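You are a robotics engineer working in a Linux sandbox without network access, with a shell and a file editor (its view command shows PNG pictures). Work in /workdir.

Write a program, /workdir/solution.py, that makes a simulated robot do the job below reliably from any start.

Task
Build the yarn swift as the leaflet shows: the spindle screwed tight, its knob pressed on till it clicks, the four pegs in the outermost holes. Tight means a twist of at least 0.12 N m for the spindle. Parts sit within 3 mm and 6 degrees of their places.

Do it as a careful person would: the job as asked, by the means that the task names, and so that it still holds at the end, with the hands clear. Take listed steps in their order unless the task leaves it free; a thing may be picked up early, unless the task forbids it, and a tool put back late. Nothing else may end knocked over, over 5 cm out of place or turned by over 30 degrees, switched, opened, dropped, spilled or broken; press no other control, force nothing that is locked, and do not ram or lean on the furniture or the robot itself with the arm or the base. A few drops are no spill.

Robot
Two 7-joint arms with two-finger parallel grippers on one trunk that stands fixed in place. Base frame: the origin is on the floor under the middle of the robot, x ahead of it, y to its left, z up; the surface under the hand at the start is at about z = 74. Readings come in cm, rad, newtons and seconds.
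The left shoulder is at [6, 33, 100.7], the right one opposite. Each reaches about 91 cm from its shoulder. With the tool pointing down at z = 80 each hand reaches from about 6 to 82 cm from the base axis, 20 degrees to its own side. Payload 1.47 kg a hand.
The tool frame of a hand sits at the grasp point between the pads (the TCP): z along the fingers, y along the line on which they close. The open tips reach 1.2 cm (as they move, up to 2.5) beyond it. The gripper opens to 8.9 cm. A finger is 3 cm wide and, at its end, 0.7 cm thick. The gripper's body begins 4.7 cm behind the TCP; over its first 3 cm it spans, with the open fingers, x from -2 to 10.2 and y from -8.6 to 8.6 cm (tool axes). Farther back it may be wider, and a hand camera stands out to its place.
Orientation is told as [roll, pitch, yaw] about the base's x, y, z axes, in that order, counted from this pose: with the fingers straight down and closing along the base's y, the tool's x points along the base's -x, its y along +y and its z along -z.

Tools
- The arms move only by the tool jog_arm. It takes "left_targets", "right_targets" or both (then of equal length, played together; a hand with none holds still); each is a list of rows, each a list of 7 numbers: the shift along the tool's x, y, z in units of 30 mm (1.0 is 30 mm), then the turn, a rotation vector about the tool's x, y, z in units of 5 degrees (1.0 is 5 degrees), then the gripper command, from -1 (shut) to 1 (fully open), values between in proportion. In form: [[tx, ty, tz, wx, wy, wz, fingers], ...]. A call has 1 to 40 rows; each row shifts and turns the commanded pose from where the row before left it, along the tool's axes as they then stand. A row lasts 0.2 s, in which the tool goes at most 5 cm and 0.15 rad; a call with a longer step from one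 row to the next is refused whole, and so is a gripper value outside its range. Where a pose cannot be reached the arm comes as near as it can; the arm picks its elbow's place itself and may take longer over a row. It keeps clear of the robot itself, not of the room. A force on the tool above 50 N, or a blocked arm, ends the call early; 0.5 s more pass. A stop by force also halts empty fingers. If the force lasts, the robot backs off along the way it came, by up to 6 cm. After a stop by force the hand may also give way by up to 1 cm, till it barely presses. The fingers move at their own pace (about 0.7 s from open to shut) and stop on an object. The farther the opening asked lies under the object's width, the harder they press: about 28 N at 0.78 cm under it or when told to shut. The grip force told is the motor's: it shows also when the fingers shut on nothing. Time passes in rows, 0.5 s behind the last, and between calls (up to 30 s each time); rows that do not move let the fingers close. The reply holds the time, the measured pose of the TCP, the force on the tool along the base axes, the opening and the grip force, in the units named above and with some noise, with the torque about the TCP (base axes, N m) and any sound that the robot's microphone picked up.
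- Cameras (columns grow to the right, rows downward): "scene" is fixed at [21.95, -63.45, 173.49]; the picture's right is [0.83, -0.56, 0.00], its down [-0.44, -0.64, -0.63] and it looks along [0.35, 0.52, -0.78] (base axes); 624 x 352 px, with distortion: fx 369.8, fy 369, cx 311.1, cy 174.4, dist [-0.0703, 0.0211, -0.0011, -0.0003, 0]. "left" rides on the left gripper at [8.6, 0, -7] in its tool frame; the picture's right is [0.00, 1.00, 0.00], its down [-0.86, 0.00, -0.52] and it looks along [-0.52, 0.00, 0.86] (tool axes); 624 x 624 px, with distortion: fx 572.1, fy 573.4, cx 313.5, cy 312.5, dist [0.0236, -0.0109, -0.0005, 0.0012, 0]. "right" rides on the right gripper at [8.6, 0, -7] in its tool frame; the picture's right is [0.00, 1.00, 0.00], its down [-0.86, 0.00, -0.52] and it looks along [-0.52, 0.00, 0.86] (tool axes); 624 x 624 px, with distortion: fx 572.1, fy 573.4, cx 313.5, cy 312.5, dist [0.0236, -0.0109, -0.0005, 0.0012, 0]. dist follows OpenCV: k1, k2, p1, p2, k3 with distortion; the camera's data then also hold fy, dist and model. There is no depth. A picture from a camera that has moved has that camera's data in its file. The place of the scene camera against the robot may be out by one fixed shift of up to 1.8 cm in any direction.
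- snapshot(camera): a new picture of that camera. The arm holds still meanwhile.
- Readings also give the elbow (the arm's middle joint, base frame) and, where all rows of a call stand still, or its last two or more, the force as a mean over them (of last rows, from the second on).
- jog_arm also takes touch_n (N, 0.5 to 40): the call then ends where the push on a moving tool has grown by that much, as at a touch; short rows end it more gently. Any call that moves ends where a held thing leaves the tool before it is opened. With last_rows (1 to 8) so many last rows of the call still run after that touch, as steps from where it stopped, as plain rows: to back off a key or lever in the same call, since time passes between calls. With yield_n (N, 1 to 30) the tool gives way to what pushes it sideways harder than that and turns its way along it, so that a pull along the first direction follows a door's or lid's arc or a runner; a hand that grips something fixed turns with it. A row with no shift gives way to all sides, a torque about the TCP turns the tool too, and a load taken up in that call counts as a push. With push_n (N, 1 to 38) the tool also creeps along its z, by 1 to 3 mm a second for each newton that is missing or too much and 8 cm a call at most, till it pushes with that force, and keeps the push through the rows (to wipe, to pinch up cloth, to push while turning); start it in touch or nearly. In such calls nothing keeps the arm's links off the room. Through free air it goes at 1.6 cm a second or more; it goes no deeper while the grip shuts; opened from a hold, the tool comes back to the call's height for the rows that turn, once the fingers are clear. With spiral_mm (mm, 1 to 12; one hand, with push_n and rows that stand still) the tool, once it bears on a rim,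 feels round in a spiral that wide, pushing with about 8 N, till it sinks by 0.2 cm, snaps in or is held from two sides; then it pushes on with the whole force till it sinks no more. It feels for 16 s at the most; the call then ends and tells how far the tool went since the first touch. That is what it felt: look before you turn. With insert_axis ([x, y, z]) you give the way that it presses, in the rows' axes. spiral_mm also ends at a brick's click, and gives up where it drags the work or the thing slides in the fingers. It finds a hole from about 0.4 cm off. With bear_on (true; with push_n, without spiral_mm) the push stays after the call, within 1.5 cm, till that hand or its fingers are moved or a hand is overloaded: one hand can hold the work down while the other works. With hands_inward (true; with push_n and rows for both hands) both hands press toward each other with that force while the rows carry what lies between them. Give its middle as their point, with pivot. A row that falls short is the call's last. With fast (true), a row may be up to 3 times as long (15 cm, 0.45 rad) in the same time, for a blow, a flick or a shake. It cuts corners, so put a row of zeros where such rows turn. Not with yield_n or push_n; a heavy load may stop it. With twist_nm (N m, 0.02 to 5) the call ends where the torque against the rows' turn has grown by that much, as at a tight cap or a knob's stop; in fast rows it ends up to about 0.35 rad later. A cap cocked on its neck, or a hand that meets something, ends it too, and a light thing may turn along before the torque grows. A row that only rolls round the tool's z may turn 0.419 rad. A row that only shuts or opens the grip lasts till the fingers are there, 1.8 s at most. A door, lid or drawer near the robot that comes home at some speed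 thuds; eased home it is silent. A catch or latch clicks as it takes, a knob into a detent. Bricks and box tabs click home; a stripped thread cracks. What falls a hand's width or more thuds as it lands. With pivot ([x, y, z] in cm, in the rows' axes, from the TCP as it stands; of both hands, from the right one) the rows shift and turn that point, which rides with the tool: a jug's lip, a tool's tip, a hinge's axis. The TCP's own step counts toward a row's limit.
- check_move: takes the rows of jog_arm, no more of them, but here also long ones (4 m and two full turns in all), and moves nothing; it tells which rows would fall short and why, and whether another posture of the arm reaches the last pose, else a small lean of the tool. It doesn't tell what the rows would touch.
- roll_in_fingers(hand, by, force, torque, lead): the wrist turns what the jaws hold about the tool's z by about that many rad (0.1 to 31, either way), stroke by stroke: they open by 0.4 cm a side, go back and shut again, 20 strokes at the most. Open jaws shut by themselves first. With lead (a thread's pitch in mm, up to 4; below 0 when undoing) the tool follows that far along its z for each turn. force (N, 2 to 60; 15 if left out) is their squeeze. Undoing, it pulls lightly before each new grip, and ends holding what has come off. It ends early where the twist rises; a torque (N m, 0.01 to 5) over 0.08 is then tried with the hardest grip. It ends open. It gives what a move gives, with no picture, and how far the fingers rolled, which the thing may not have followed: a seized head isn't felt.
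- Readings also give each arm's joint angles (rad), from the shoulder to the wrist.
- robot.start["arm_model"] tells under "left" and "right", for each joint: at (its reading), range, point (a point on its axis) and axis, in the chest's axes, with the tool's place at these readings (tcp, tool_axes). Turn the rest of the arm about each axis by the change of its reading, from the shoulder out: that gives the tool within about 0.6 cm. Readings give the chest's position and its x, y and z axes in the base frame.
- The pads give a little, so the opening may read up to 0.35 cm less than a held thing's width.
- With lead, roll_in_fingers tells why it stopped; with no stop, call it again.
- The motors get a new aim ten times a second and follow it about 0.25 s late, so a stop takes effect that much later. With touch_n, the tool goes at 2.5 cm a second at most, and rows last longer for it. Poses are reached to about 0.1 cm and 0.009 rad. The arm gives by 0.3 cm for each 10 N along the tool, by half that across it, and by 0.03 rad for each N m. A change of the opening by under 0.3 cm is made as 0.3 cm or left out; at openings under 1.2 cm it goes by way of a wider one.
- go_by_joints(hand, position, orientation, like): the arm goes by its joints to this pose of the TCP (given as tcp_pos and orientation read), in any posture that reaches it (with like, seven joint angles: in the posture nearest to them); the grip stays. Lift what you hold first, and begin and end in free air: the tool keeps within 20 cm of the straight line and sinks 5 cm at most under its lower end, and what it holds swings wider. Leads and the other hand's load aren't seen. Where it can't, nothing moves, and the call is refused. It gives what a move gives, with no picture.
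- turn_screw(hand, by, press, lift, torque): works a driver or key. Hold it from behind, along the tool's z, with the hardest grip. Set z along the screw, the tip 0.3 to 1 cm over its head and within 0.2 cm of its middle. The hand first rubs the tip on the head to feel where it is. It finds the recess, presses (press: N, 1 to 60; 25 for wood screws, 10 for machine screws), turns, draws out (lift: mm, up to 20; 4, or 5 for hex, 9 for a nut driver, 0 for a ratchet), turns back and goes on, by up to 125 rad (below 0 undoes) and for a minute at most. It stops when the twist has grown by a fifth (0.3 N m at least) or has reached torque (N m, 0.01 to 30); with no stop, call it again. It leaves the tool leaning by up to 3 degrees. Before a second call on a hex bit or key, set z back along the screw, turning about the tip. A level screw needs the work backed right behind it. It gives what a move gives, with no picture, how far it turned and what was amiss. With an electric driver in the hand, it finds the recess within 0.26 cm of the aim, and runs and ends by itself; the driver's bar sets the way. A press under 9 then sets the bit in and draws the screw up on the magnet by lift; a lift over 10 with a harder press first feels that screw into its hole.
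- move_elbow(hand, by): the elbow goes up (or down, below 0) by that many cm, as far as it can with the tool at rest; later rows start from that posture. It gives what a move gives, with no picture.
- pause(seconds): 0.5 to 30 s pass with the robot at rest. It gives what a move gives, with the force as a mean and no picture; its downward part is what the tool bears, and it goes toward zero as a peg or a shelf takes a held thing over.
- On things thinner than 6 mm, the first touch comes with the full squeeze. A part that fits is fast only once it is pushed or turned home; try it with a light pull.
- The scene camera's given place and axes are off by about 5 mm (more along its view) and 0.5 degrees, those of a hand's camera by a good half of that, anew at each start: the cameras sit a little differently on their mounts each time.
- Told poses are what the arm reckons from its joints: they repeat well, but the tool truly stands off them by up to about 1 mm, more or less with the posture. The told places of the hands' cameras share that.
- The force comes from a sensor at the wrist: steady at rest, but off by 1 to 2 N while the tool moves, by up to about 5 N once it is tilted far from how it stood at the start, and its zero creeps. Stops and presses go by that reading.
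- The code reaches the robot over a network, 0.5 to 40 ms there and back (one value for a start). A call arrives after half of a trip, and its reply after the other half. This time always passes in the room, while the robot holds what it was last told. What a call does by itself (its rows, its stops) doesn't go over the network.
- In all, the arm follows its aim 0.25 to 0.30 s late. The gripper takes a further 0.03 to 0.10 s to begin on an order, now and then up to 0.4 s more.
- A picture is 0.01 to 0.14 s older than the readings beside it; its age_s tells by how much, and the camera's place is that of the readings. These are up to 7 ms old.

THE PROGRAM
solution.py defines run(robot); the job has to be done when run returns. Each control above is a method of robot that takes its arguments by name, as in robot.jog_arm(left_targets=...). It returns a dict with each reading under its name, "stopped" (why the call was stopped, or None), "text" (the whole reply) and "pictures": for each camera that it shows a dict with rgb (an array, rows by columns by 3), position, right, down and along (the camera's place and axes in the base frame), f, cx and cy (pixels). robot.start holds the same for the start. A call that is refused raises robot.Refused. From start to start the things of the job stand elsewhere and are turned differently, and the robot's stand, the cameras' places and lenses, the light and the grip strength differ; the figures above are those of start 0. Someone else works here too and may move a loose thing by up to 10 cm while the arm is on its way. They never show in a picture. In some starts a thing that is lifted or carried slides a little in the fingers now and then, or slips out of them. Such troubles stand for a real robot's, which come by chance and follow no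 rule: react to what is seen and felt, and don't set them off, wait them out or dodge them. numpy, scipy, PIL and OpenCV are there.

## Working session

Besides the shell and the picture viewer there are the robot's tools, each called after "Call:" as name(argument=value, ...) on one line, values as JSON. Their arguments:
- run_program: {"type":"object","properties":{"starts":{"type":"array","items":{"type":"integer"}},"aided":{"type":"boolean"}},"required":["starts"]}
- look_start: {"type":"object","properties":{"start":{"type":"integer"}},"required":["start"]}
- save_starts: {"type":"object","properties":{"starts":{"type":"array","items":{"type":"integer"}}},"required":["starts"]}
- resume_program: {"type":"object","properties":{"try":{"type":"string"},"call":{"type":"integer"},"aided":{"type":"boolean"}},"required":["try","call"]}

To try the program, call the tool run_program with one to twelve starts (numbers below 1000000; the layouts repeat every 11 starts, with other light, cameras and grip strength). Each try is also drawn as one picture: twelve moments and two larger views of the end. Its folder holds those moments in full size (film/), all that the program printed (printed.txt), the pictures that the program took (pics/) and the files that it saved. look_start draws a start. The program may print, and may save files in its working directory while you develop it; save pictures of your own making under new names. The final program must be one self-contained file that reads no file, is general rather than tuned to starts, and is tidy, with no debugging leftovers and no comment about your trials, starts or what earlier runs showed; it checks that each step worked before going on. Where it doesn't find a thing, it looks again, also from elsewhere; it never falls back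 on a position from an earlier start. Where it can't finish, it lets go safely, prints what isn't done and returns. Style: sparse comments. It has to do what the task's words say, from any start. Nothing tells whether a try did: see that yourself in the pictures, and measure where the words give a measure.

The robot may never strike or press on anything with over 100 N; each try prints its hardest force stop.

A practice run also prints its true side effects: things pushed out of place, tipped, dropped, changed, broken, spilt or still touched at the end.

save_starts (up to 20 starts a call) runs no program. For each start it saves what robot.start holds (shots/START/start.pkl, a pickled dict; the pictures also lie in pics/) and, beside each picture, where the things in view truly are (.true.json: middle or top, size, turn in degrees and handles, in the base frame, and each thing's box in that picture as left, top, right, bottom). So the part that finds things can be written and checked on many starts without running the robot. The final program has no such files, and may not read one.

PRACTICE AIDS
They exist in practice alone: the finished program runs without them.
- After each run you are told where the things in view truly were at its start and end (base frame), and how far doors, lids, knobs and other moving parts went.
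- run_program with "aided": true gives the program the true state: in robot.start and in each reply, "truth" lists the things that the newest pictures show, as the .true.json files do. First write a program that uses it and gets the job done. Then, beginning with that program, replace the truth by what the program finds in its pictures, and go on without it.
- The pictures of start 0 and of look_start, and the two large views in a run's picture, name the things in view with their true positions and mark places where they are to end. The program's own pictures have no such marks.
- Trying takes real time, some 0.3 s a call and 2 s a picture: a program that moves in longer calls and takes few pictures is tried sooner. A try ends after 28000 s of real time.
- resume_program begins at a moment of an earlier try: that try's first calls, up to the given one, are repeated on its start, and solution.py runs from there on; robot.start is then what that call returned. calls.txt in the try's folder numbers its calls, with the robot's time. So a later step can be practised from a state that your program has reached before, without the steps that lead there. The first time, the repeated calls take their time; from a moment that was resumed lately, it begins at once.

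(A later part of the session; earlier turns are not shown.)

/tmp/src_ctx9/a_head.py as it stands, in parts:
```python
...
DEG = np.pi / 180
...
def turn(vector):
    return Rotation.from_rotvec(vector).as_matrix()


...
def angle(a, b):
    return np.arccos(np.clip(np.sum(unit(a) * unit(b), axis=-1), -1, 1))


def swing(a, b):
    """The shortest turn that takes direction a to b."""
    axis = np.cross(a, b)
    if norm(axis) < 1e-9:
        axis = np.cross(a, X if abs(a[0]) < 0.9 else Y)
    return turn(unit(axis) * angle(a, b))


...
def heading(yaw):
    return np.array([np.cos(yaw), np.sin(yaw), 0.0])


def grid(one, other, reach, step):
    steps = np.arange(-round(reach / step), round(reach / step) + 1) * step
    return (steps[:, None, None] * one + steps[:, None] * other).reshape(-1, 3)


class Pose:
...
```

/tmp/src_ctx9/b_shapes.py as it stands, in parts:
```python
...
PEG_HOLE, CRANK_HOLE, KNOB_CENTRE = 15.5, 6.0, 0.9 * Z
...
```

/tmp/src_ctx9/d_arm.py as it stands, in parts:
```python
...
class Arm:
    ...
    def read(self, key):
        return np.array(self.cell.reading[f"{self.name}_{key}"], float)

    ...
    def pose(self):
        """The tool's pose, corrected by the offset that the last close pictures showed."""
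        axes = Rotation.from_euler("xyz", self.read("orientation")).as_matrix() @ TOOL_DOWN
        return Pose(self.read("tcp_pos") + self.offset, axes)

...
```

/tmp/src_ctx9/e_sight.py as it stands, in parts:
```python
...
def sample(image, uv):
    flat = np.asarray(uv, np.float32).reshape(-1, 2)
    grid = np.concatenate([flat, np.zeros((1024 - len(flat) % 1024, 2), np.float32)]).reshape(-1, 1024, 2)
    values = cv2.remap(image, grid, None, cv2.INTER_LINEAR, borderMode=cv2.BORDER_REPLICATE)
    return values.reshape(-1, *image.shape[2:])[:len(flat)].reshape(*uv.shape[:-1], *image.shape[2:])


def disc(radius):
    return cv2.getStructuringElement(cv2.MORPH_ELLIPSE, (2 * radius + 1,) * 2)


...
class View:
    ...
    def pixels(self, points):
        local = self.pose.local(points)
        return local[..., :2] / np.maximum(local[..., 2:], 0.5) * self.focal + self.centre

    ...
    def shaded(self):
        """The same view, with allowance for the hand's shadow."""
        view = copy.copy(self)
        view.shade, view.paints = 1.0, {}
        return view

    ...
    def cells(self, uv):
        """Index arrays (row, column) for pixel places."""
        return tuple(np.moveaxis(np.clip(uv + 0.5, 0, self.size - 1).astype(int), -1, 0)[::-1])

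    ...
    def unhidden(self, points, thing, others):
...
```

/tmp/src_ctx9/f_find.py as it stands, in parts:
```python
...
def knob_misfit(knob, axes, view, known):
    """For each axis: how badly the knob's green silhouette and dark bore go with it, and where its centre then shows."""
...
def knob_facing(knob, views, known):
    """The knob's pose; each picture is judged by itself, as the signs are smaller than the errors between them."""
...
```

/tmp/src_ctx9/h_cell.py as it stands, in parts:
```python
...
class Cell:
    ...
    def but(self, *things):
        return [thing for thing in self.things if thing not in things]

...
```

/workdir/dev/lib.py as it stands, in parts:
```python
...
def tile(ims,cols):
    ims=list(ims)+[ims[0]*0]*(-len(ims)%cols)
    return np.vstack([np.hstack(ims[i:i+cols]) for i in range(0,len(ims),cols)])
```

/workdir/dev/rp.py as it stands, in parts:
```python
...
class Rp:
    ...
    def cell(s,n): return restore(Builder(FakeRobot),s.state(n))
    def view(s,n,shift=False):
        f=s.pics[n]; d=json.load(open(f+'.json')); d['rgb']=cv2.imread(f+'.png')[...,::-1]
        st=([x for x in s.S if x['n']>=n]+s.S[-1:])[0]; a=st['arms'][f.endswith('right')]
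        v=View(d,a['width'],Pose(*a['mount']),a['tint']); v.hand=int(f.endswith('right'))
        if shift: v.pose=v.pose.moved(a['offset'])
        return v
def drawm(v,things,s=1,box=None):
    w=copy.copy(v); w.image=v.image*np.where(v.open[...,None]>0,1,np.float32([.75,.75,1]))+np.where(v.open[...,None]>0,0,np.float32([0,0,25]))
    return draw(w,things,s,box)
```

```bash
cd /workdir; cat src/i_job.py
```

```text
# ---------------------------------------------------------------- handling

PROBES = [np.zeros(3)] + [radius * heading(i * np.pi / 3 + 3.5 * radius) for radius in (0.17, 0.32) for i in (0, 2, 4, 1, 3, 5)]
STOUT = ("washer", "blue arm", "white arm", "hub disc")


def liking(marks):
    """A cost for tool poses close to marked ones: (arm, pose, cost) each."""
    def favour(arm, p, R):
        return sum(cost * ((norm(p - pose.p) < 0.8) & (np.sum(R * pose.R, (1, 2)) > 2.975))
                   for other, pose, cost in marks if other is arm)
    return favour


def close(a, b):
    return a.gap(b) @ np.array([1, 8]) < 2.2


def sits(thing, station):
    off = thing.pose.p - station.pose.p
    if not station.entry:
        return thing.station is station
    return norm(off[:2]) < 0.5 and off[2] < 0.28 and angle(thing.pose.axis, station.pose.axis) < 6 * DEG


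class Handler(Cell):
    """Picks parts up, sets them down, and clears up after what goes wrong."""

    def __init__(self, robot):
        super().__init__(robot)
        self.moving, self.nudged, self.patience = [], [], 25

    def insist(self, step):
        """Repeats a step until it tells that it is done."""
        for _ in range(20):
            try:
                self.recover()
                if step():
                    return
            except Trouble as trouble:
                self.patience -= 5 if isinstance(trouble, Stuck) else 1
                if self.patience < 0:
                    raise
                print(f"Trying again: {trouble}.")
        raise Stuck("a step failed time and again")

    def recover(self):
        """Empties the hands and finds what is lost."""
        for arm in self.arms:
            if arm.held:
                self.leave(arm, self.refuge(arm))
        self.search()

    def refuge(self, arm):
        """Where the held part can be put down; if the fingers reach past it, from a little above the table."""
        spots = waypoints(arm.held, self.things)
        for lift in 0, 0.5, 1.2, 2.5:
            stations = [Station(spot.support, spot.local.moved(lift * Z), spot.entry, spot.cost) for spot in spots
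                        if not lift or spot.support.kind == "board"]
            costs = [self.stance(arm, station)[0] + station.cost + 3 * (station.entry > 0) for station in stations]
            if np.isfinite(min(costs, default=np.inf)):
                return stations[np.argmin(costs)]
        raise Trouble(f"there is no place to put the {arm.held.kind} down")

    def approach(self, arm, tool, width, focus=None):
        hover = tool.back(HOVER)
        self.inspect(arm, [self.beside(arm, hover, width + SPARE), hover], width + SPARE, focus)

    def grip(self, arm, tool, width, kind):
        """Closes in from the hover pose and shuts the fingers."""
        if abs(arm.opening - width - SPARE) > 0.05:
            arm.fingers(width + SPARE)
        arm.settle(tool.back(HOVER), 0.08)
        for _ in range(2):
            if arm.feel(tool, 3.5):
                if norm(arm.pose.p - tool.p) > 0.4:
                    arm.run(line(arm.pose, tool.back(HOVER)))
                    raise Trouble(f"the fingers met something on their way to the {kind}")
                arm.run([arm.pose.moved(0.1 * Z)])
                break
            if norm(arm.pose.p - tool.p) < 0.08:
                break
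        arm.span = width
        arm.fingers(0)
        if abs(arm.read("width") - width) > 0.2 + 0.05 * width:
            self.release(arm)
            raise Trouble(f"the fingers did not close on the {kind} as planned")

    def release(self, arm):
        arm.held = None
        arm.fingers(arm.span + SPARE)
        arm.run(line(arm.pose, arm.pose.back(HOVER), 1.0))

    def take(self, route, failed):
        """Picks the part up; returns the arm and the station to bring it to, or None if it has to be planned anew."""
        thing, looked = route.thing, []
        if thing.kind == "knob" and not thing.entry:
            self.examine(thing)
        for _ in range(5):
            if self.lost or any(sits(thing, goal) for goal in route.goals):
                return None
            choice = route.first_move(liking(failed + looked))
            if choice is None:
                return self.unblock(route)
            arm, tool, grip, station = choice
            width = route.grips.widths[grip]
            if looked and looked[0][0] is arm and close(looked[0][1], tool):
                break
            self.approach(arm, tool, width, thing)
            looked = [(arm, tool, -1.5)]
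        else:
            raise Trouble(f"the {thing.kind} does not keep still")
        failed.append((arm, tool, 1.5))
        self.grip(arm, tool, width, thing.kind)
        arm.held, arm.hold = thing, route.grips.poses[grip].inv().moved(arm.pose.local(tool.p) * [1, 0, 1])
        entry, origin, thing.entry, thing.station = thing.entry, thing.station, 0.0, None
        corners = [arm.pose.moved(shift) for shift in (0 * Z, 0.45 * Z, 0.45 * Z + route.slide, route.slide + max(entry + 2.5, 5) * Z)]
        if arm.follow([pose for a, b in zip(corners, corners[1:]) for pose in line(a, b, 0.5)], touch_n=8):
            arm.feel(tool)
            thing.entry, thing.station = entry, origin
            self.release(arm)
            raise Trouble(f"the {thing.kind} does not come free")
        return arm, station

    def stance(self, arm, station, favour=None):
        """The cost and the tool's pose for setting the held part down at the station."""
        grips = Grips([arm.hold.inv()], [arm.span], [0])
        stances = Stances([arm], arm.held, grips, station.pose, station.entry, self.things, favour, ease=0.2)
        return stances.costs[0, 0], stances.tool(0, 0)

    def aim(self, arm, station):
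        """Brings the held part over the station; returns the tool's pose that seats it, by close pictures."""
        thing, looked, above = arm.held, [], (station.entry + 1.0) * Z
        for _ in range(5):
            cost, tool = self.stance(arm, station, liking(looked))
            if not np.isfinite(cost) or self.in_the_way(thing.at(station.pose), 0.1):
                raise Trouble(f"there is no room to set the {thing.kind} down")
            if looked and close(looked[0][1], tool):
                return tool
            try:
                views = self.inspect(arm, [self.beside(arm, tool.moved(above), None), tool.moved(above)])
            except Moved:
                looked = []
                continue
            if thing.shape.round and station.support.kind != "board" and station.support not in self.base:
                self.correct(arm, views, [station.support], (6, 4, 3), station.mouth)
            looked = [(arm, tool, -3.0)]
        raise Trouble(f"the {thing.kind}'s place does not keep still")

    def leave(self, arm, station):
        """Sets the held part down at the station and looks whether it stays there."""
        thing = arm.held
        for count in (4, 7) if thing.kind == "knob" else (4, 7, 13):
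            seat = self.aim(arm, station)
            if self.insert(arm, seat, station, PROBES[:count if station.entry and thing.kind not in STOUT else 1]):
                thing.station, thing.entry = station, station.entry
                self.release(arm)
                self.inspect(arm, [arm.pose], focus=thing)
                return
        raise Trouble(f"the {thing.kind} does not go in")

    def insert(self, arm, seat, station, probes):
        """Lowers the held part to its seat; where it bears on a rim, feels for the hole around that place."""
        lower = self.ease_in if station.rocks else self.push_in
        rim = station.entry
        for probe in probes:
            arm.settle(seat.moved(probe + (rim + 0.35) * Z))
            if lower(arm, seat.moved(probe), station.entry):
                return True
            left = arm.pose.p[2] - seat.p[2]
            rim = max(left, station.entry)
            arm.run(line(arm.pose, arm.pose.moved((rim + 0.35 - left) * Z), 0.15), still=3)
        return False

    @staticmethod
    def push_in(arm, seat, entry):
        def left():
            return arm.pose.p[2] - seat.p[2]

        mouth = seat.moved(max(entry - 0.35, 0) * Z)
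        arm.follow(line(arm.pose, mouth, 0.13) + line(mouth, seat.moved(-0.15 * Z), 0.25), touch_n=3)
        if entry and arm.held.kind in STOUT:
            for _ in range(3):
                before = left()
                if before > 0.25:
                    arm.feel(arm.pose.moved(-(before + 0.1) * Z), 6, 0.2)
                if left() > max(before - 0.15, 0.55):
                    arm.follow([], 3, push_n=4, spiral_mm=3, insert_axis=(-Z @ arm.pose.R).tolist())
                    arm.follow(line(arm.pose, seat.moved((left() + 0.25) * Z), 0.15), still=2)
                    break
        elif 0.25 < left() < entry - 0.2:
            arm.feel(arm.pose.moved(-(left() + 0.1) * Z), 6, 0.15)
        return left() < (max(0.25, 0.3 * entry) if entry else 0.6)

    @staticmethod
    def ease_in(arm, seat, entry):
        """Creeps in and stops just short of the seat: a jolt rocks the rotor, which flips its pegs out."""
        unloaded = arm.read("contact_force")
        for _ in range(40):
            left, push = arm.pose.p[2] - seat.p[2], arm.read("contact_force") - unloaded
            if push[2] > 1.4 + (left < 0.6) * norm(push[:2]):
                return False
            if left < 0.38:
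                return True
            step = 0.1 if left > entry - 0.8 else 0.3 if left > 1.1 else 0.15
            arm.run([arm.pose.moved(-step * Z)], still=3)
        return False

    def in_the_way(self, ghost, margin):
        return [thing for thing in self.free if thing not in self.moving and footprint_gap(ghost, thing) < margin and
                thing.pose(thing.shape.points)[:, 2].max() > ghost.pose(ghost.shape.points)[:, 2].min() - 0.3]

    def bring(self, thing, goals):
        """Moves a part until the pictures show it at one of the goals."""
        routes, failed = [], []

        def step():
            if any(sits(thing, goal) or goal.support in self.lost + self.free for goal in goals):
                return True
            if len(goals) == 1:
                self.clear(thing, goals[0])
            route = routes.pop() if routes else Route(self.arms, thing, goals, self.things)
            taken = self.take(route, failed)
            if taken:
                self.leave(*taken)
                routes.append(route)
            return False

        self.moving.append(thing)
        try:
            self.insist(step)
        finally:
            self.moving.remove(thing)

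    def park(self, thing):
        self.bring(thing, waypoints(thing, self.things))

    def clear(self, part, goal):
        """Parks the parts that are where this one is to go, or that it would put out of reach."""
        ghost, others = part.at(goal.pose), self.but(part)
        for thing in self.free:
            if thing in self.moving or footprint_gap(ghost, thing) > 6:
                continue
            if part.shape.round:
                hinders = thing in self.in_the_way(ghost, 0.5)
            else:
                grips = grips_of(thing.kind)
                now, then = ((Stances(self.arms, thing, grips, thing.pose, thing.entry, room).costs + grips.costs).min()
                             for room in (others, others + [ghost]))
                hinders = footprint_gap(ghost, thing) < 0.7 or then > now + 2
            if hinders:
                self.park(thing)

    def unblock(self, route):
        """Gets at the route's part by moving another part or the rotor aside, or by shoving it into the open."""
        thing, ends = route.thing, [route.thing, route.thing.at(route.goals[0].pose)]
        neighbours = sorted((other for other in self.free if other not in self.moving),
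                            key=lambda other: min(footprint_gap(end, other) for end in ends))
        for count in range(1, min(len(neighbours), 4) + 1):
            for aside in [neighbours[count - 1:count], neighbours[:count]][:count]:
                if Route(self.arms, thing, route.goals, self.but(*aside)).first_move():
                    return self.park(aside[-1])
        if not thing.entry:
            away = thing.middle - self.foot.pose.p
            by = wrap(np.arctan2(away[1], away[0]) - self.rotor[0].pose.yaw - np.pi / 4, np.pi / 2) if self.rotor else 0
            if norm(away) < 24 and abs(by) > 0.15 and self.swivel(self.rotor, self.rotor[0], by) or self.nudge(thing):
                return None
        self.refute(thing)
        raise Stuck(f"no way was found to handle the {thing.kind}")

    def nudge(self, thing):
        def worth(option):
            return option[0] + sum(2 for tool, slide in self.nudged if norm(tool.p - option[2].p) < 4 and slide @ option[3] > 0)

        options, before = list(nudges(self.arms, thing, self.things)), thing.middle
        if not options:
            return False
        _, arm, tool, slide = min(options, key=worth)
        self.approach(arm, tool, 0.0, thing)
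        if self.lost or norm(thing.middle - before) > 0.5:
            return True
        tool = tool.moved(thing.middle - before)
        self.nudged.append((tool, slide))
        arm.fingers(0)
        if not arm.feel(tool.moved(0.45 * Z), 3):
            arm.feel(tool, 3, 0.15)
        if norm(arm.pose.p - tool.p) < 1:
            arm.feel(arm.pose.moved(slide), 10)
        arm.run([arm.pose.moved(0.3 * Z)])
        arm.feel(arm.pose.back(HOVER), 6, 1.0)
        thing.pose = thing.pose.moved(slide)
        self.lose(thing)
        return True

    def swivel(self, group, bar, by):
        """Turns the base or the rotor about the spindle by one of its bars, if that can be gripped."""
        grips = grips_of(bar.kind)
        stances = Stances(self.arms, bar, grips, bar.pose, 0.0, self.things)
        costs = stances.costs + grips.costs
        best, grip = np.unravel_index(np.argmin(costs), costs.shape)
        if not np.isfinite(costs.min()):
            return False
        arm, hold = self.arms[best], bar.pose.inv() @ stances.tool(best, grip)
        self.approach(arm, bar.pose @ hold, grips.widths[grip])
        self.grip(arm, bar.pose @ hold, grips.widths[grip], bar.kind)
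        start, hub, by = arm.pose, self.foot.pose.p, np.clip(by, -0.5, 0.5)
        arm.follow([start.turned(turn(Z * yaw), hub) for yaw in np.linspace(0, by, int(abs(by) / 0.03) + 3)], touch_n=10)
        move(group, Pose().turned(turn(Z * wrap(arm.pose.yaw - start.yaw)), hub))
        self.release(arm)
        return True


# ---------------------------------------------------------------- the job

class Builder(Handler):
    def __init__(self, robot):
        super().__init__(robot)
        foot, blue, white, cross_foot, *self.pegs, washer, hub_disc, knob, crank_grip, spindle, crank_pin = self.parts
        self.spindle, self.knob, self.facing = spindle, knob, None
        self.places = {
            cross_foot: Station(foot, level([0, 0, 0], np.pi / 2), 2.4),
            spindle: Station(foot, Pose([0, 0, 0.4]), 2.0),
            washer: Station(spindle, Pose([0, 0, 3.2]), 4.5),
            blue: Station(spindle, level([0, 0, 3.97], np.pi / 4), 3.7),
            white: Station(blue, level([0, 0, 0], -np.pi / 2), 3.7),
            hub_disc: Station(spindle, Pose([0, 0, 5.77]), 1.9),
            knob: Station(spindle, Pose([0, 0, 6.7]), 1.0),
            **{peg: Station(bar, Pose([side * PEG_HOLE, 0, 0.3]), 1.5, rocks=True)
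               for peg, (bar, side) in zip(self.pegs, [(white, -1), (white, 1), (blue, 1), (blue, -1)])},
            crank_pin: Station(white, Pose([CRANK_HOLE, 0, 0.3]), 1.5, rocks=True),
            crank_grip: Station(crank_pin, Pose([0, 0, 2.1]), 4.1, rocks=True),
        }

    @property
    def missing(self):
        return [thing for thing in self.places if thing not in self.base + self.rotor]

    @property
    def clicked(self):
        return max(self.heard.rfind("snap"), self.heard.rfind("click")) > self.heard.rfind("pop")

    def build(self):
        self.survey()
        if np.sin(self.foot.pose.yaw) > 0:
            self.foot.pose = self.foot.pose @ level([0, 0, 0], np.pi)
        self.facing = self.foot.pose.yaw
        self.assemble()

    def assemble(self):
        for _ in range(5):
            while self.missing:
                self.mount(self.missing[0])
                if self.knob in self.base and not self.clicked:
                    self.base.remove(self.knob)
            self.insist(self.true_up)
            if not self.missing:
                return
        raise Trouble("parts keep leaving their places")

    def mount(self, thing):
        if thing is self.spindle:
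            self.insist(self.tighten)
        elif thing is self.knob:
            self.heard = ""
            self.insist(self.press)
        else:
            thing = self.easiest_peg(thing) if thing in self.pegs else thing
            self.bring(thing, [self.places[thing]])
        for arm in self.arms:
            arm.balked.clear()
        place = self.places[thing]
        if place.support in self.base + self.rotor:
            thing.station, thing.pose = place, level(place.pose.p, thing.pose.yaw) if thing.kind == "blue arm" else place.pose
            (self.rotor if thing.kind == "blue arm" or place.support in self.rotor else self.base).append(thing)

    def easiest_peg(self, first):
        """Gives the first peg's hole to the free peg that is easiest to bring there."""
        def effort(peg):
            direct = Route(self.arms, peg, [self.places[first]], self.things, direct=True)
            direct.first_move()
            return min(direct.cost, FAIR + HOP) + 0.01 * norm(peg.middle - self.places[first].mouth)

        best = min((peg for peg in self.pegs if peg in self.free), key=effort, default=first)
        self.places[first], self.places[best] = self.places[best], self.places[first]
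        return best

    def tighten(self):
        """Runs the spindle down by its collar, stroke by stroke, and proves the twist with a slow last stroke."""
        def collar(yaw):
            return Pose(self.foot.pose.p + 5.35 * Z, tool_axes(outward + np.pi + yaw))

        def stroke(count, step, twist):
            arm.settle(collar(2.1), 0.06)
            arm.fingers(0)
            if abs(arm.read("width") - 3.0) > 0.35:
                arm.fingers(4.6)
                raise Trouble("the fingers did not close on the spindle's collar")
            path = [arm.pose @ level([0, 0, 0], step * max(i, 0)) for i in range(-3, count + 1)]
            stopped = arm.follow(path, push_n=7, twist_nm=twist)
            arm.fingers(4.6)
            arm.run([collar(yaw) for yaw in np.linspace(wrap(arm.pose.yaw - collar(0).yaw), 2.1, 16)])
            return "torque" in (stopped or "")

        spindle, seat, arm = self.spindle, self.places[self.spindle], self.nearest_arm
        fresh = spindle.station is not seat
        if fresh:
            self.bring(spindle, [Station(self.foot, Pose([0, 0, 1.15]), 1.25)])
        outward = np.arctan2(*(self.foot.pose.p - arm.chain.shoulder)[1::-1])
        hover = collar(2.1).back(HOVER)
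        self.inspect(arm, [self.beside(arm, hover, 4.6), hover], 4.6, spindle)
        if self.lost or not close(hover, collar(2.1).back(HOVER)):
            return False
        arm.settle(collar(2.1).back(HOVER), 0.08)
        if arm.feel(collar(2.1)):
            raise Trouble("the fingers met something on their way to the collar")
        spindle.station = seat
        snug = any(stroke(*((14, 0.3) if fresh and i < 5 else (35, 0.12)), 0.09) for i in range(12))
        tight = snug and stroke(36, 0.0175, 0.19)
        arm.run(line(arm.pose, collar(2.1).back(HOVER)))
        self.inspect(arm, [self.beside(arm, hover, 4.6), hover], 4.6, spindle)
        if not (tight and spindle in self.things and sits(spindle, seat)):
            raise Trouble("the spindle is not yet tight on its seat")
        return True

    def press(self):
        """Sets the knob on the spindle's tip and presses it with the shut fingertips until it clicks."""
        knob, seat = self.knob, self.places[self.knob]
        self.bring(knob, [Station(self.spindle, Pose([0, 0, 6.85]), 0.85)])
        grips = Grips([Pose([0, 0, 2.3 + finger_reach(0)], tool_axes(0))], [0.0], [0])
        stances = Stances(self.arms, knob, grips, seat.pose, 1.0, self.things)
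        best, hub = np.argmin(stances.costs[:, 0]), seat.pose.p
        arm, tool = self.arms[best], stances.tool(best, 0)
        self.inspect(arm, [tool.back(3)], 0.0, knob)
        if self.lost:
            return False
        tool = tool.moved(seat.pose.p - hub)
        arm.settle(tool.back(1.2), 0.08)
        if not arm.feel(tool.back(-0.3), 3, 0.25):
            arm.run(line(arm.pose, tool.back(HOVER)))
            raise Trouble("the knob is not under the fingertips")
        for force in 16, 24, 32, 38:
            if not self.clicked:
                arm.follow([], 10, push_n=force, yield_n=2)
        arm.follow(line(arm.pose, arm.pose.back(HOVER)))
        arm.run(line(arm.pose, tool.back(HOVER)))
        if not self.clicked:
            raise Trouble("the knob did not click")
        return True

    def true_up(self):
        """Looks the swift over: takes back what has left its place, and turns base and rotor as the leaflet shows."""
        views = [view.shaded() for view in self.overview(self.nearest_arm)]
        for bar in self.rotor[:2]:
            fit([bar], views, [1e-4] * 5 + [0.03], (8, 5, 3), self.things, Pose(self.foot.pose.p))
        supports = [self.places[thing].support for thing in self.rotor]
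        for thing in self.rotor[2:]:
            if thing in supports or self.on_station(thing, views) > LIKELY and sits(thing, thing.station):
                thing.pose = thing.station.pose
            else:
                self.lose(thing)
        if self.missing:
            return True
        blue, cross_foot = self.rotor[0], self.base[1]
        for group, bar, off, most in ((self.base + self.rotor, cross_foot, self.foot.pose.yaw - self.facing, 5 * DEG),
                                      (self.rotor, blue, blue.pose.yaw - self.places[blue].pose.yaw, 4 * DEG)):
            if abs(wrap(off)) > most and self.swivel(group, bar, -wrap(off)):
                return False
        return True

    def withdraw(self):
        """Puts down what the hands hold and takes them out of the way."""
        for arm in self.arms:
            with contextlib.suppress(Trouble):
                if arm.held:
                    self.recover()
            with contextlib.suppress(Trouble):
                if arm.held:
                    arm.feel(arm.pose.moved(-25 * Z), 3)
                    self.release(arm)
        with contextlib.suppress(Trouble):
            self.make_way_for(None)


def run(robot):
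    builder = Builder(robot)
    try:
        builder.build()
        print("The yarn swift is built.")
    except Trouble as trouble:
        undone = ", ".join(thing.kind for thing in builder.missing) or "the last look at the swift"
        print(f"Stopped: {trouble}. Not done: {undone}.")
    builder.withdraw()
```

```bash
cd /workdir; cat dev/wrap.py dev/rp.py dev/build.py dev/x4.py dev/sum.py dev/lg.py; ls dev; cat /tmp/p.py
```

```text
# ================= dev wrapper =================
import pickle, time, traceback
np.set_printoptions(precision=2, suppress=True, linewidth=200)
_Q = open('q.txt', 'w'); _T = open('text.txt', 'w'); _L = open('log.txt', 'w'); _REC = []; _S = dict(n=0, truth={}, t0=time.time(), pics=0)
NAMES={'cross foot':'cross foot','glide washer':'washer','blue swift arm':'blue arm','white swift arm':'white arm','hub disc':'hub disc','skein peg':'peg','crank pin':'crank pin','crank grip':'crank grip','spindle':'spindle','spindle knob':'knob','swift foot':'foot'}
def _log(*a): print(f"#{_S['n']} {time.time()-_S['t0']:.0f}s", *a, file=_L, flush=True)
def _tr(thing):
    c = [t for t in _S.get('last') or [] if NAMES.get(t['name']) == thing.kind]
    if not c: return ''
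    t = min(c, key=lambda t: norm(t['centre'] - thing.middle))
    return f" |err {thing.middle - t['centre']} tilt {angle(thing.pose.axis, Z)/DEG:.1f}/{t['tilt']}" + ('' if thing.shape.round else f" dyaw {wrap(thing.pose.yaw/DEG - t['yaw'], 180):.1f}")
class _Robot:
    def __init__(s, r): s.r, s.start, s.Refused = r, r.start, r.Refused
    def __getattr__(s, name):
        def f(**k):
            r = getattr(s.r, name)(**k); _S['n'] += 1
            if name == 'snapshot':
                _S['last'] = r.get('truth'); _S['pics'] += 1
                for t in r.get('truth') or []:
                    key = t['name']; old = _S['truth'].setdefault(key, [])
                    if not any(norm(np.array(t['centre']) - c) < 1.0 for c in old): old.append(np.array(t['centre'])); _S['pics'] > 18 and _log('   truth', key, t['centre'], 'tilt', t['tilt'])
            else:
                h = k.get('hand') or ('left' if 'left_targets' in k else 'right')
                opts = {a: b for a, b in k.items() if a.endswith('_n') or a.endswith('_nm')}
                snd = {a: b for a, b in r.items() if 'sound' in a.lower() and b}
                if (r['stopped'] or opts or snd) and not (set(opts) == {'touch_n'} and opts['touch_n'] > 3 and not r['stopped']) or _S.get('verbose'):
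                    _log('    ', name, h, len(k.get(h + '_targets', [])), opts, (r['stopped'] or '').replace('stopped in ', '').replace('(left hand)', '').replace('(right hand)', '').replace('the force on the tool changed by as much as was asked', 'TOUCH')[:50].split('; the comm')[0], 'p', np.array(r[h + '_tcp_pos']), 'F', np.array(r[h + '_contact_force']), 'T', np.round(r[h + '_torque'], 3).tolist(), 'w', r[h + '_width'], snd or '')
                print(_S['n'], h, *r[h + '_joint angles'], *r[h + '_tcp_pos'], *r[h + '_orientation'], *r[h + '_elbow'], file=_Q, flush=True)
                extra = [l for l in r['text'].split('\n') if not l.startswith(('left_', 'right_', 'chest', 'clock', 'left joints', 'right joints', 'stopped in row', 'the left tool went', 'the right tool went'))]
                if extra: print(_S['n'], *extra, file=_T, flush=True)
                for word in ('heard', 'short'):
                    if word in r['text']: _log('    TEXT', r['text'][max(0, r['text'].index(word) - 60):r['text'].index(word) + 140].replace('\n', ' '))
            return r
        return f
def _wrap(cls, name, before=None, after=None):
    old = getattr(cls, name)
    def f(*a, **k):
        x = before and before(*a, **k)
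        try: r = old(*a, **k)
        except Trouble as t:
            if not hasattr(t, 'seen'): t.seen = 1; _log('TROUBLE in', name, ':', t)
            raise
        after and after(r, x, *a, **k)
        return r
    setattr(cls, name, f)
def _state(c):
    ix = lambda t: c.parts.index(t)
    return dict(n=_S['n'], fixed=[(t.kind, t.pose.p, t.pose.R) for t in c.things if not t.loose], parts=[(t.pose.p, t.pose.R, t.entry, t.station and (t.station.support.kind, t.station.support.pose.p, t.station.local.p, t.station.local.R, t.station.entry)) for t in c.parts], lost=[ix(t) for t in c.lost], base=[ix(t) for t in c.base], facing=c.facing, places={ix(t): (ix(s.support), s.local.p) for t, s in c.places.items()}, rotor=[ix(t) for t in c.rotor], reading={k: v for k, v in c.reading.items() if k.startswith(('left_', 'right_'))},
        arms=[dict(mount=(a.mount.p, a.mount.R), tint=a.tint, offset=a.offset, opening=a.opening, span=a.span, width=a.width, held=a.held and ix(a.held), hold=a.hold and (a.hold.p, a.hold.R)) for a in c.arms])
def _rec(c, tag): _REC.append(dict(_state(c), tag=tag)); pickle.dump(_REC, open('states.pkl', 'wb'))
def _lean(t): return f"lean{angle(t.axis,-Z)/DEG:.0f}{'u' if t.R[2,0]>0 else 'd'} yaw{np.arctan2(-t.R[1,0],-t.R[0,0])/DEG:.0f}"
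def _after_inspect(views, x, c, arm, poses, opening=None, focus=None):
    _rec(c, 'inspect')
    _log('  inspect', arm.name, len(poses), 'offset', arm.offset, (f"{focus.kind} q{agreement(focus, views, c.things):.2f} at {focus.middle}" + _tr(focus)) if focus else 'foot' + _tr(c.foot), 'LOST ' + str([t.kind for t in c.lost]) if c.lost else '')
def _before_hold(c, arm, view): return arm.hold, view.open
def _after_hold(r, x, c, arm, view):
    m = arm.held.shape.middle; d = turn_of(arm.hold.R @ x[0].R.T) / DEG; v = view.shaded(); v.open = x[1]; t = arm.held.at(view.tool @ arm.hold)
    _log('  hold', arm.held.kind, 'mid', arm.hold(m) - x[0](m), 'origin', arm.hold.p - x[0].p, 'rot', d.round(1), f'q{agreement(t, [v]):.2f}', _tr(t))
_wrap(Cell, 'inspect', None, _after_inspect)
_wrap(Cell, 'check_hold', _before_hold, _after_hold)
_wrap(Cell, 'correct', lambda c, arm, *a: arm.offset, lambda r, x, c, arm, v, t, re, w=None: w is not None and _log('  aim shift', arm.offset - x))
_wrap(Cell, 'lose', lambda c, t: _log('  LOSE', t.kind, t.middle))
_wrap(Cell, 'seek', lambda c, v, l: list(c.lost), lambda r, x, c, v, l: [_log('  FOUND', t.kind, t.middle, f'tilt {angle(t.pose.axis, Z)/DEG:.0f} q{agreement(t, v, c.things):.2f}') for t in x if t not in c.lost])
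_wrap(Cell, 'survey', None, lambda r, x, c: _rec(c, 'survey'))
_wrap(Route, 'first_move', None, lambda r, x, ro, f=None: f and _log('  plan', ro.thing.kind, r and f"{ro.cost:.1f} {r[0].name} w{ro.grips.widths[r[2]]} c{ro.grips.costs[r[2]]:.1f} {_lean(r[1])} -> {r[3].support.kind} {'goal' if r[3] in ro.goals else 'via'}" + (f' slide {ro.slide}' if norm(ro.slide) else '')))
_wrap(Builder, 'bring', lambda c, t, g: (_log('BRING', t.kind, t.middle, len(g)), _rec(c, 'bring ' + t.kind)))
_wrap(Builder, 'take', None, lambda r, x, c, ro, f: r and _log('  taken w', r[0].read('width'), 'grip', r[0].read('grasp_force')))
_wrap(Builder, 'leave', lambda c, a, s: None)
_wrap(Builder, 'insert', lambda c, arm, seat, e, p: _log('  insert', _lean(seat), 'told seat', seat.p - arm.offset), lambda r, x, c, arm, seat, e, p: _log('  inserted' if r else '  NOT IN', 'off', arm.pose.p - seat.p))
_wrap(Builder, 'tighten', lambda c: (_log('TIGHTEN'), _rec(c, 'tighten')))
_wrap(Builder, 'press', lambda c, *a: (_log('PRESS'), _rec(c, 'press')))
_wrap(Builder, 'true_up', lambda c: (_log('TRUE UP'), _rec(c, 'true up')), lambda r, x, c: _log('  trued', r, 'foot', c.foot.pose.p, f'{c.foot.pose.yaw/DEG:.1f} facing {c.facing/DEG:.1f} rotor {c.rotor[0].pose.yaw/DEG:.1f}', [t.kind for t in c.missing]))
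_wrap(Cell, 'overview', None, lambda r, x, c, a: _rec(c, 'overview'))
_wrap(Builder, 'swivel', lambda c, g, b, by: _log('SWIVEL', b.kind, by / DEG))
_wrap(Builder, 'grip', None)
_wrap(Builder, 'unblock', lambda c, ro: _log('UNBLOCK', ro.thing.kind, ro.thing.middle))
_wrap(Builder, 'nudge', lambda c, t: (_log('NUDGE', t.kind, t.middle), _rec(c, 'nudge')), lambda r, x, c, t: _log('  nudged', r, [(_lean(a), a.p, b) for a, b in c.nudged[-1:]]))
_wrap(Builder, 'refuge', None, lambda r, x, c, a: _log('  REFUGE', r.support.kind, r.pose.p))
_wrap(Cell, 'examine', None, lambda r, x, c, k: (_rec(c, 'examine'), _log('  EXAMINED', k.middle, _tr(k))))
_wrap(Arm, 'glide', None)
_wrap(Builder, 'recover', lambda c: time.time() - _S['t0'] > 5400 and 1 / 0)
_run = run
def run(robot):
    try: _run(_Robot(robot))
    except Exception: print(traceback.format_exc()[-1200:]); _log(traceback.format_exc())
    _log('END', 'pics', _S['pics'], 'cpu', round(time.process_time())); print('calls', _S['n'], 'real', round(time.time() - _S['t0']), 'cpu', round(time.process_time()))
import json
exec(open('/workdir/dev/lib.py').read()); exec(open('/workdir/dev/model1.py').read()); exec(open('/workdir/dev/restore.py').read())
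class FakeRobot:
    start={'chest position':[0,0,100.71],'chest axes':np.eye(3).tolist(),'arm_model':MODEL}
    for h in('left','right'): start.update({h+'_tcp_pos':[50,0,100],h+'_orientation':[0,0,0],h+'_width':8.9})
class Rp:
    def __init__(s,run):
        s.dir=glob.glob(f'/workdir/runs/{run:03d}_*')[0] if isinstance(run,int) else run; s.S=pickle.load(open(s.dir+'/states.pkl','rb'))
        F=sorted((int(os.path.basename(f).split('_')[0]),f[:-5]) for f in glob.glob(s.dir+'/pics/*.json') if 'scene' not in f and 'true' not in f)
        F=[f for k,f in F if k]; N=[int(l.split()[0]) for l in open(s.dir+'/calls.txt') if 'snapshot' in l]
        s.pics=dict(zip(N[::-1],F[::-1])); len(N)!=len(F) and print('pics',len(N),len(F))
    def state(s,n): return [x for x in s.S if x['n']<=n][-1]
    def cell(s,n): return restore(Builder(FakeRobot),s.state(n))
    def view(s,n,shift=False):
        f=s.pics[n]; d=json.load(open(f+'.json')); d['rgb']=cv2.imread(f+'.png')[...,::-1]
        st=([x for x in s.S if x['n']>=n]+s.S[-1:])[0]; a=st['arms'][f.endswith('right')]
        v=View(d,a['width'],Pose(*a['mount']),a['tint']); v.hand=int(f.endswith('right'))
        if shift: v.pose=v.pose.moved(a['offset'])
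        return v
def drawm(v,things,s=1,box=None):
    w=copy.copy(v); w.image=v.image*np.where(v.open[...,None]>0,1,np.float32([.75,.75,1]))+np.where(v.open[...,None]>0,0,np.float32([0,0,25]))
    return draw(w,things,s,box)
import glob,sys,pickle,base64
args=sys.argv[1:]
s=''.join(open(f).read() for f in sorted(glob.glob('/workdir/src/*.py')))
for f in args:
    if ':' in f:
        run,n=f.split(':'); n=int(n); d=glob.glob(f'/workdir/runs/{run}*')[0]
        st=[x for x in pickle.load(open(d+'/states.pkl','rb')) if x['n']<=n][-1]; print('state',st['n'],st['tag'])
        s+=open('/workdir/dev/restore.py').read()+open('/workdir/dev/model1.py').read()+f'''
import base64
_ST=pickle.loads(base64.b64decode({base64.b64encode(pickle.dumps(st))!r}))
def resumed(robot):
    _S['n']={n}; _S['pics']=50
    robot.start=dict(robot.pause(seconds=0.5),arm_model=MODEL)
    return restore(Builder(robot),_ST)
'''
    else: s+=open(f'/workdir/dev/{f}.py').read()
compile(s,'solution.py','exec'); open('/workdir/solution.py','w').write(s); print(len(s.splitlines()),'lines')


# practice only: lets two parts go in mid air near the swift, to try the recovery
_rng = np.random.default_rng(int(time.time() * 1e3) % 2 ** 31)
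_due = {'peg': int(_rng.integers(0, 4)), str(_rng.choice(['crank pin', 'crank pin', 'crank grip', 'hub disc', 'knob'])): 0}
_leave = Builder.leave
def _sab(c, arm, station):
    k = arm.held.kind
    if k in _due and station.support in c.base + c.rotor and station.entry:
        _due[k] -= 1
        if _due[k] < 0:
            del _due[k]
            seat = c.aim(arm, station)
            for _ in range(30):
                goal = arm.pose.moved(_rng.uniform(2.5, 7) * heading(_rng.uniform(0, 6.3)) + _rng.uniform(0, 2) * Z)
                if arm.room(line(arm.pose, goal), c.but(arm.held)).min() > 0.3 and arm.reaches(*stack([goal]))[0]: break
            arm.run(line(arm.pose, goal), still=2)
            t, arm.held = arm.held, None; _log('DROP', k, t.middle)
            arm.fingers(arm.span + 1.5); c.lose(t)
            raise Trouble('dropped on purpose')
    return _leave(c, arm, station)
Builder.leave = _sab
import sys,glob,re
for a in sys.argv[1:]:
  for d in sorted(glob.glob(f'/workdir/runs/{a}*')):
    print('==',d.split('/')[-1]); steps=[""]; probes=0; out=[]; last=''
    for l in open(d+'/log.txt'):
        w=l.split(); l=l.rstrip()
        if len(w)<3 or not l.startswith('#'): out.append(l[:150]); continue
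        if w[2]=='BRING': kind=l.split('BRING ')[1].split(' [')[0]; steps.append(f"{kind.replace(' ','_')}{w[0]}")
        elif w[2]=='plan' and l.endswith('via') and not steps[-1].endswith('v'): steps[-1]+='v'
        elif w[2]=='insert': probes=0
        elif w[2]=='jog_arm' and "'touch_n': 3}" in l: probes+=1
        elif w[2]=='jog_arm' and "'push_n': 4" in l: steps[-1]+='s'
        elif w[2]=='jog_arm' and "'push_n': 7" in l: steps[-1]+='t' if 'torque' not in l else 'T'
        elif w[2]=='inserted': steps[-1]+=f'/{probes}' if probes>1 else ''
        elif w[2]=='hold':
            m=re.findall(r'\[([^\]]*)\]',l); 
            if max(abs(float(x)) for x in m[0].split())>.15 or max(abs(float(x)) for x in m[2].split())>3: out.append(l[:150])
        elif w[2] in('TROUBLE','LOSE','NOT','REFUGE','EXAMINED','SWIVEL','trued','END','Traceback') or w[2]=='FOUND' and int(w[0][1:])>39 or w[2]=='TEXT' and 'snap' not in l:
            k=' '.join(w[2:])
            if w[2]=='TEXT': k='TEXT '+l[l.find('heard') if 'heard' in l else l.find('short')-60:][:110]
            if k!=last: out.append(w[0]+' '+(w[1]+' ' if w[2]=='END' else '')+k[:130])
            last=k
        elif w[2]=='TEXT': steps[-1]+='!'
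    print(' '.join(steps)); print('\n'.join(out[:45]))
import sys,glob,re
d=glob.glob(f'/workdir/runs/{sys.argv[1]}*')[0]
for r in sys.argv[2:]:
  a,b=map(int,r.split('-'))
  for l in open(d+'/log.txt'):
    if l.startswith('#') and a<=int(l.split()[0][1:])<=b:
        w=l.split(); l=' '.join([w[0]]+w[2:]); l=re.sub(r"jog_arm \w+ ","",l).replace("'touch_n': ","t").replace('[ ','[').replace(' ]',']'); l=re.sub(r" origin \[[^\]]*\]","",l); print(l[:150])
base0.py
base1.py
build.py
e1.py
holds.py
lg.py
lib.py
m1.py
m10.py
m11.py
m2.py
m3.py
m4.py
m5.py
m6.py
m7.py
m8.py
m9.py
maps.py
model1.py
mont.py
p1.py
p2.py
p3.py
p4.py
p5.py
pb.py
restore.py
rp.py
showlog.py
sum.py
svshow.py
svshow2.py
t1.py
t10.py
t11.py
t12.py
t13.py
t14.py
t15.py
t16.py
t17.py
t18.py
t19.py
t2.py
t20.py
t21.py
t22.py
t23.py
t24.py
t3.py
t30.py
t31.py
t32.py
t33.py
t34.py
t4.py
t40.py
t41.py
t42.py
t5.py
t6.py
t7.py
t8.py
t9.py
vis0.py
wrap.py
x1.py
x2.py
x4.py
x5.py
zoom.py
import sys
def patch(f, pairs):
    p='/workdir/src/'+f; s=open(p).read()
    for a,b in pairs:
        assert s.count(a)==1,(f,s.count(a),a[:70])
        s=s.replace(a,b)
    open(p,'w').write(s)
```

```bash
cd /workdir; python3 dev/lg.py 034_start67 300-360 | cut -c1-140 | head -70; cat dev/t41.py | head -40; cat dev/lib.py | head -40
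```

```text
#301 inspect right 2 offset [-0.06 -0.01 0.02] knob q0.84 at [80.99 -37. 76.06] |err [-0.11 -0.2 -0.04] tilt 0.0/0
#301 plan knob -0.3 right w2.7 c0.5 lean15u yaw180 -> spindle goal
#305 taken w 2.63 grip 28.3
#307 truth spindle knob [68.4, -10.7, 87.2] tilt 1
#307 hold knob mid [0.02 0. 0.02] rot [-0. 0.4 -0.] q0.58 |err [-0.1 -0.21 -0.08] tilt 0.9/1
#309 truth spindle knob [64.8, -3.5, 85.2] tilt 1
#309 hold knob mid [0. -0. 0.01] rot [0. 0.1 0.] q0.57 |err [-0.02 -0.22 -0.1] tilt 1.1/1
#309 inspect right 2 offset [-0.06 0.07 0.07] foot |err [-0.04 -0.19 0.] tilt 0.4/0 dyaw -0.6
#310 DROP knob [60.18 -4.19 86.47]
#311 LOSE knob [60.18 -4.19 86.47]
#314 truth spindle knob [60.2, -4.2, 78.5] tilt 0
#319 FOUND knob [60.09 -4.34 78.44] tilt 0 q0.76
#321 inspect right 1 offset [-0.2 0.12 -0.12] foot |err [-0.11 -0.19 0.] tilt 0.4/0 dyaw -0.5
#323 inspect right 1 offset [-0.13 0.07 0.02] foot |err [-0.1 -0.19 0.] tilt 0.4/0 dyaw -0.5
#325 inspect right 1 offset [-0.22 -0.06 0.04] foot |err [-0.08 -0.19 0.] tilt 0.4/0 dyaw -0.7
#325 EXAMINED [59.62 -4.17 78.65] |err [-0.58 0.03 0.15] tilt 95.0/0
#325 plan knob None
#325 UNBLOCK knob [59.62 -4.17 78.65]
#325 NUDGE knob [59.62 -4.17 78.65]
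#330 inspect left 2 offset [-0.2 0.06 0.] knob q0.45 at [59.9 -4.3 78.63] |err [-0.3 -0.1 0.13] tilt 95.0/0
#332 11 {t3} p [60.18 -3.68 82.69] F [-0.3 -0.1 0.6] T [0.03, -0.04, 0.0] w 0.0
#333 3 {t3} p [60.1 -3.84 82.35] F [-0.5 -0.1 0.6] T [0.03, -0.06, 0.0] w 0.0
#336 LOSE knob [48.64 -10.8 78.63]
#336 nudged True [('lean0d yaw135', array([59.95, -3.74, 82.32]), array([-11.26, -6.5 , 0.]))]
#343 FOUND knob [60.12 -4.12 78.44] tilt 0 q0.77
#345 inspect right 1 offset [-0.26 0.23 -0.16] foot |err [-0.15 -0.09 0.] tilt 0.4/0 dyaw -0.5
#347 inspect right 1 offset [-0.1 0.13 0.01] foot |err [-0.09 -0.14 0.] tilt 0.4/0 dyaw -0.5
#349 inspect right 1 offset [-0.21 -0.05 0.02] foot |err [-0.08 -0.14 0.] tilt 0.4/0 dyaw -0.7
#349 EXAMINED [59.58 -4.06 78.66] |err [-0.62 0.14 0.16] tilt 95.0/0
#349 plan knob None
#349 UNBLOCK knob [59.58 -4.06 78.66]
#349 NUDGE knob [59.58 -4.06 78.66]
#357 LOSE knob [59.58 -4.06 78.66]
#357 FOUND knob [60.11 -4.16 78.44] tilt 0 q0.78
#357 inspect left 2 offset [-0.18 -0.02 -0.02] knob q0.78 at [60.11 -4.16 78.44] |err [-0.09 0.04 -0.06] tilt 0.0/0
#357 nudged True [('lean0d yaw135', array([59.95, -3.74, 82.32]), array([-11.26, -6.5 , 0.]))]
#360 inspect right 1 offset [-0.26 0.23 -0.14] foot |err [-0.14 -0.08 0.] tilt 0.4/0 dyaw -0.5
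exec(open('/workdir/dev/rp.py').read())
E=pickle.load(open('/tmp/knobs.pkl','rb')); ims=[]; RR={}
if os.path.exists('/tmp/exp.py'): exec(open('/tmp/exp.py').read())
for i,e in enumerate(E):
    R=RR.setdefault(e['d'],None) or Rp(e['d']); RR[e['d']]=R
    vs=[R.view(n) for n in e['ns']]
    for v,p in zip(vs,e['poses']): v.pose=Pose(*p)
    known=[Thing(k,Pose(p,r)) for k,p,r in e['known']]; k=Thing('knob',Pose(*e['knob']))
    DBG=[]
    st=[x for x in R.S if x['n']<e['n']-4][-1]['parts'][10][3]
    if st and st[0]!='board' and e['tilt']>0: k.station=Station(min([o for o in known if o.kind==st[0]],key=lambda o:norm(o.pose.p-st[1])),Pose(st[2],st[3])); DBG.append('cradle')
    pose=knob_facing(k,vs,known); tilt=angle(pose.axis,Z)/DEG
    if e['tilt']>0 or tilt>0: print(i,e['d'][-2:],'true',int(e['tilt']),'now',int(tilt),'BAD' if abs(tilt-e['tilt'])>20 else '',(k.at(pose).middle-e['true']).round(2),*DBG)
    if os.environ.get('PIC') and (e['tilt']>0 or i%3==0):
      for v in vs:
        centre=k.pose(KNOB_CENTRE); frame=Pose(centre,swing(Z,centre-v.pose.p)); col=sample(v.image,v.pixels(frame(grid(X,Y,2.25,.03)))).reshape(151,151,3)
        im=np.uint8(np.clip(col[...,::-1]*1.3,0,255)); cv2.drawContours(im,cv2.findContours(knob_mask(col),cv2.RETR_LIST,cv2.CHAIN_APPROX_NONE)[0],-1,(0,0,255),1); cv2.putText(im,f"{i}:{e['tilt']:.0f}",(2,12),0,.45,(0,255,255),1); ims.append(im)
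if ims: cv2.imwrite('/tmp/a.png',tile(ims,12))
import glob,pickle,sys,time,os
for _f in sorted(glob.glob('/workdir/src/*.py')): exec(compile(open(_f).read(),_f,'exec'))
np.set_printoptions(precision=2,suppress=True,linewidth=170)
def load(s):
    log=pickle.load(open(f'/workdir/data/sv/{s}.pkl','rb'))
    for l in log: l['pic']['rgb']=cv2.imdecode(l['pic']['rgb'],1); l['tool']=Pose(*l['tool'])
    return log
NAMES={'cross foot':'cross foot','glide washer':'washer','blue swift arm':'blue arm','white swift arm':'white arm','hub disc':'hub disc','skein peg':'peg','crank pin':'crank pin','crank grip':'crank grip','spindle':'spindle','spindle knob':'knob','swift foot':'foot','swift work board':'board','swift leaflet':'leaflet'}
def truth_of(log):
    T={}
    for l in log:
        for t in l['truth'] or []: T[t['name'],tuple(t['centre'])]=t
    return list(T.values())
def draw(view,things,s=1,box=None):
    im=np.ascontiguousarray(np.clip(view.image[...,::-1],0,255).astype(np.uint8)); x0=y0=0
    if box is not None: x0,y0,w,h=box; im=im[y0:y0+h,x0:x0+w]
    im=cv2.resize(im,None,fx=s,fy=s,interpolation=cv2.INTER_CUBIC)
    for t in things:
        i,sil,uv,n=view.outline(t,things)
        for u,k in zip(uv,sil): cv2.circle(im,tuple(np.round(((u-[x0,y0]+.5)*s-.5)*16).astype(int)),12,(0,255,0) if k else (0,0,255),-1,cv2.LINE_AA,4)
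    return im
def tile(ims,cols):
    ims=list(ims)+[ims[0]*0]*(-len(ims)%cols)
    return np.vstack([np.hstack(ims[i:i+cols]) for i in range(0,len(ims),cols)])
```

```bash
cd /workdir; cat > /tmp/k1.py <<'E'
exec(open('/workdir/dev/rp.py').read())
R=Rp('runs/034_start67'); c=R.cell(325); ims=[]
k=c.knob; k.pose=Pose([60.09,-4.34,78.44-1.15])
for n in (321,323,325):
    v=R.view(n,True); u=v.pixels(k.middle).astype(int); ims.append(drawm(v,[],2,(u[0]-80,u[1]-80,160,160)))
for n in (321,323,325):
    v=R.view(n,True)
    centre=k.pose(KNOB_CENTRE); frame=Pose(centre,swing(Z,centre-v.pose.p)); col=sample(v.image,v.pixels(frame(grid(X,Y,2.25,.03))))
    red,green,blue=np.log(col+6).T
    mask = cv2.morphologyEx(np.uint8(green > np.maximum(red + 0.12, blue)).reshape(151, 151), cv2.MORPH_OPEN, disc(4))
    im=np.uint8(np.clip(col.reshape(151,151,3)[...,::-1]*1.3,0,255)); im=np.ascontiguousarray(im); cv2.drawContours(im,cv2.findContours(mask,cv2.RETR_LIST,cv2.CHAIN_APPROX_NONE)[0],-1,(0,0,255),1); ims.append(cv2.resize(im,(320,320)))
cv2.imwrite('/tmp/a.png',tile(ims,3))
E
OMP_NUM_THREADS=1 python3 /tmp/k1.py
```

```text
(no output)
```

View /tmp/a.png

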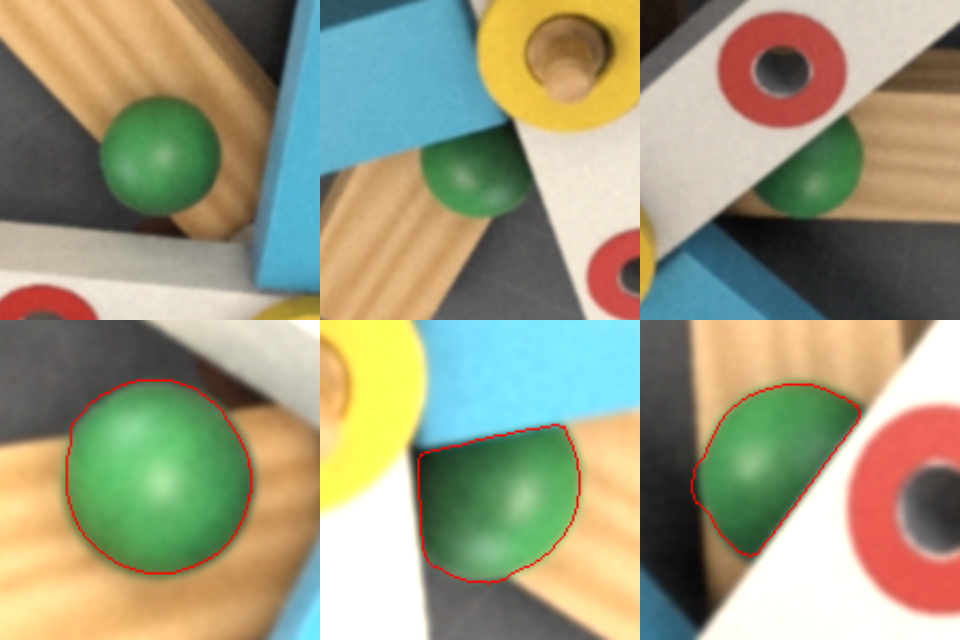

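```bash
cd /workdir; cat > /tmp/k2.py <<'E'
exec(open('/workdir/dev/rp.py').read())
R=Rp('runs/034_start67'); c=R.cell(325); ims=[]
k=c.knob; k.pose=Pose([60.09,-4.34,78.44-1.15])
turns = [np.eye(3)] + [turn(Z * yaw) @ turn(Y * tilt * DEG) for tilt in range(55, 180, 4) for yaw in np.arange(0, 6.28, 0.1)]
axes = np.array(turns)[:, :, 2]
for n in (321,323,325):
    v=R.view(n,True).shaded()
    centre, spokes = k.pose(KNOB_CENTRE), np.array([heading(a) for a in np.arange(40) * np.pi / 20])
    frame = Pose(centre, swing(Z, centre - v.pose.p)); rim = frame(1.6 * spokes)
    shown = (v.open[v.cells(v.pixels(rim))] > 0) & v.unhidden(rim, k, c.but(k))
    m=knob_misfit(k,axes,v,c.but(k))
    print(n,shown.sum(),m and (m[0][0],m[0].min(),axes[m[0].argmin()],m[1][0]))
print(angle(knob_facing(k,[R.view(n,True).shaded() for n in (321,323,325)],c.but(k)).axis,Z)/DEG)
print(angle(knob_facing(k,[R.view(n,True).shaded() for n in (321,)],c.but(k)).axis,Z)/DEG)
E
OMP_NUM_THREADS=1 python3 /tmp/k2.py
```

```text
321 40 (np.float64(0.03522116671457322), np.float64(0.02698010773852291), array([-0.94,  0.33, -0.02]), array([60.06, -4.4 , 78.2 ]))
323 17 None
325 21 None
95.0
95.0
```

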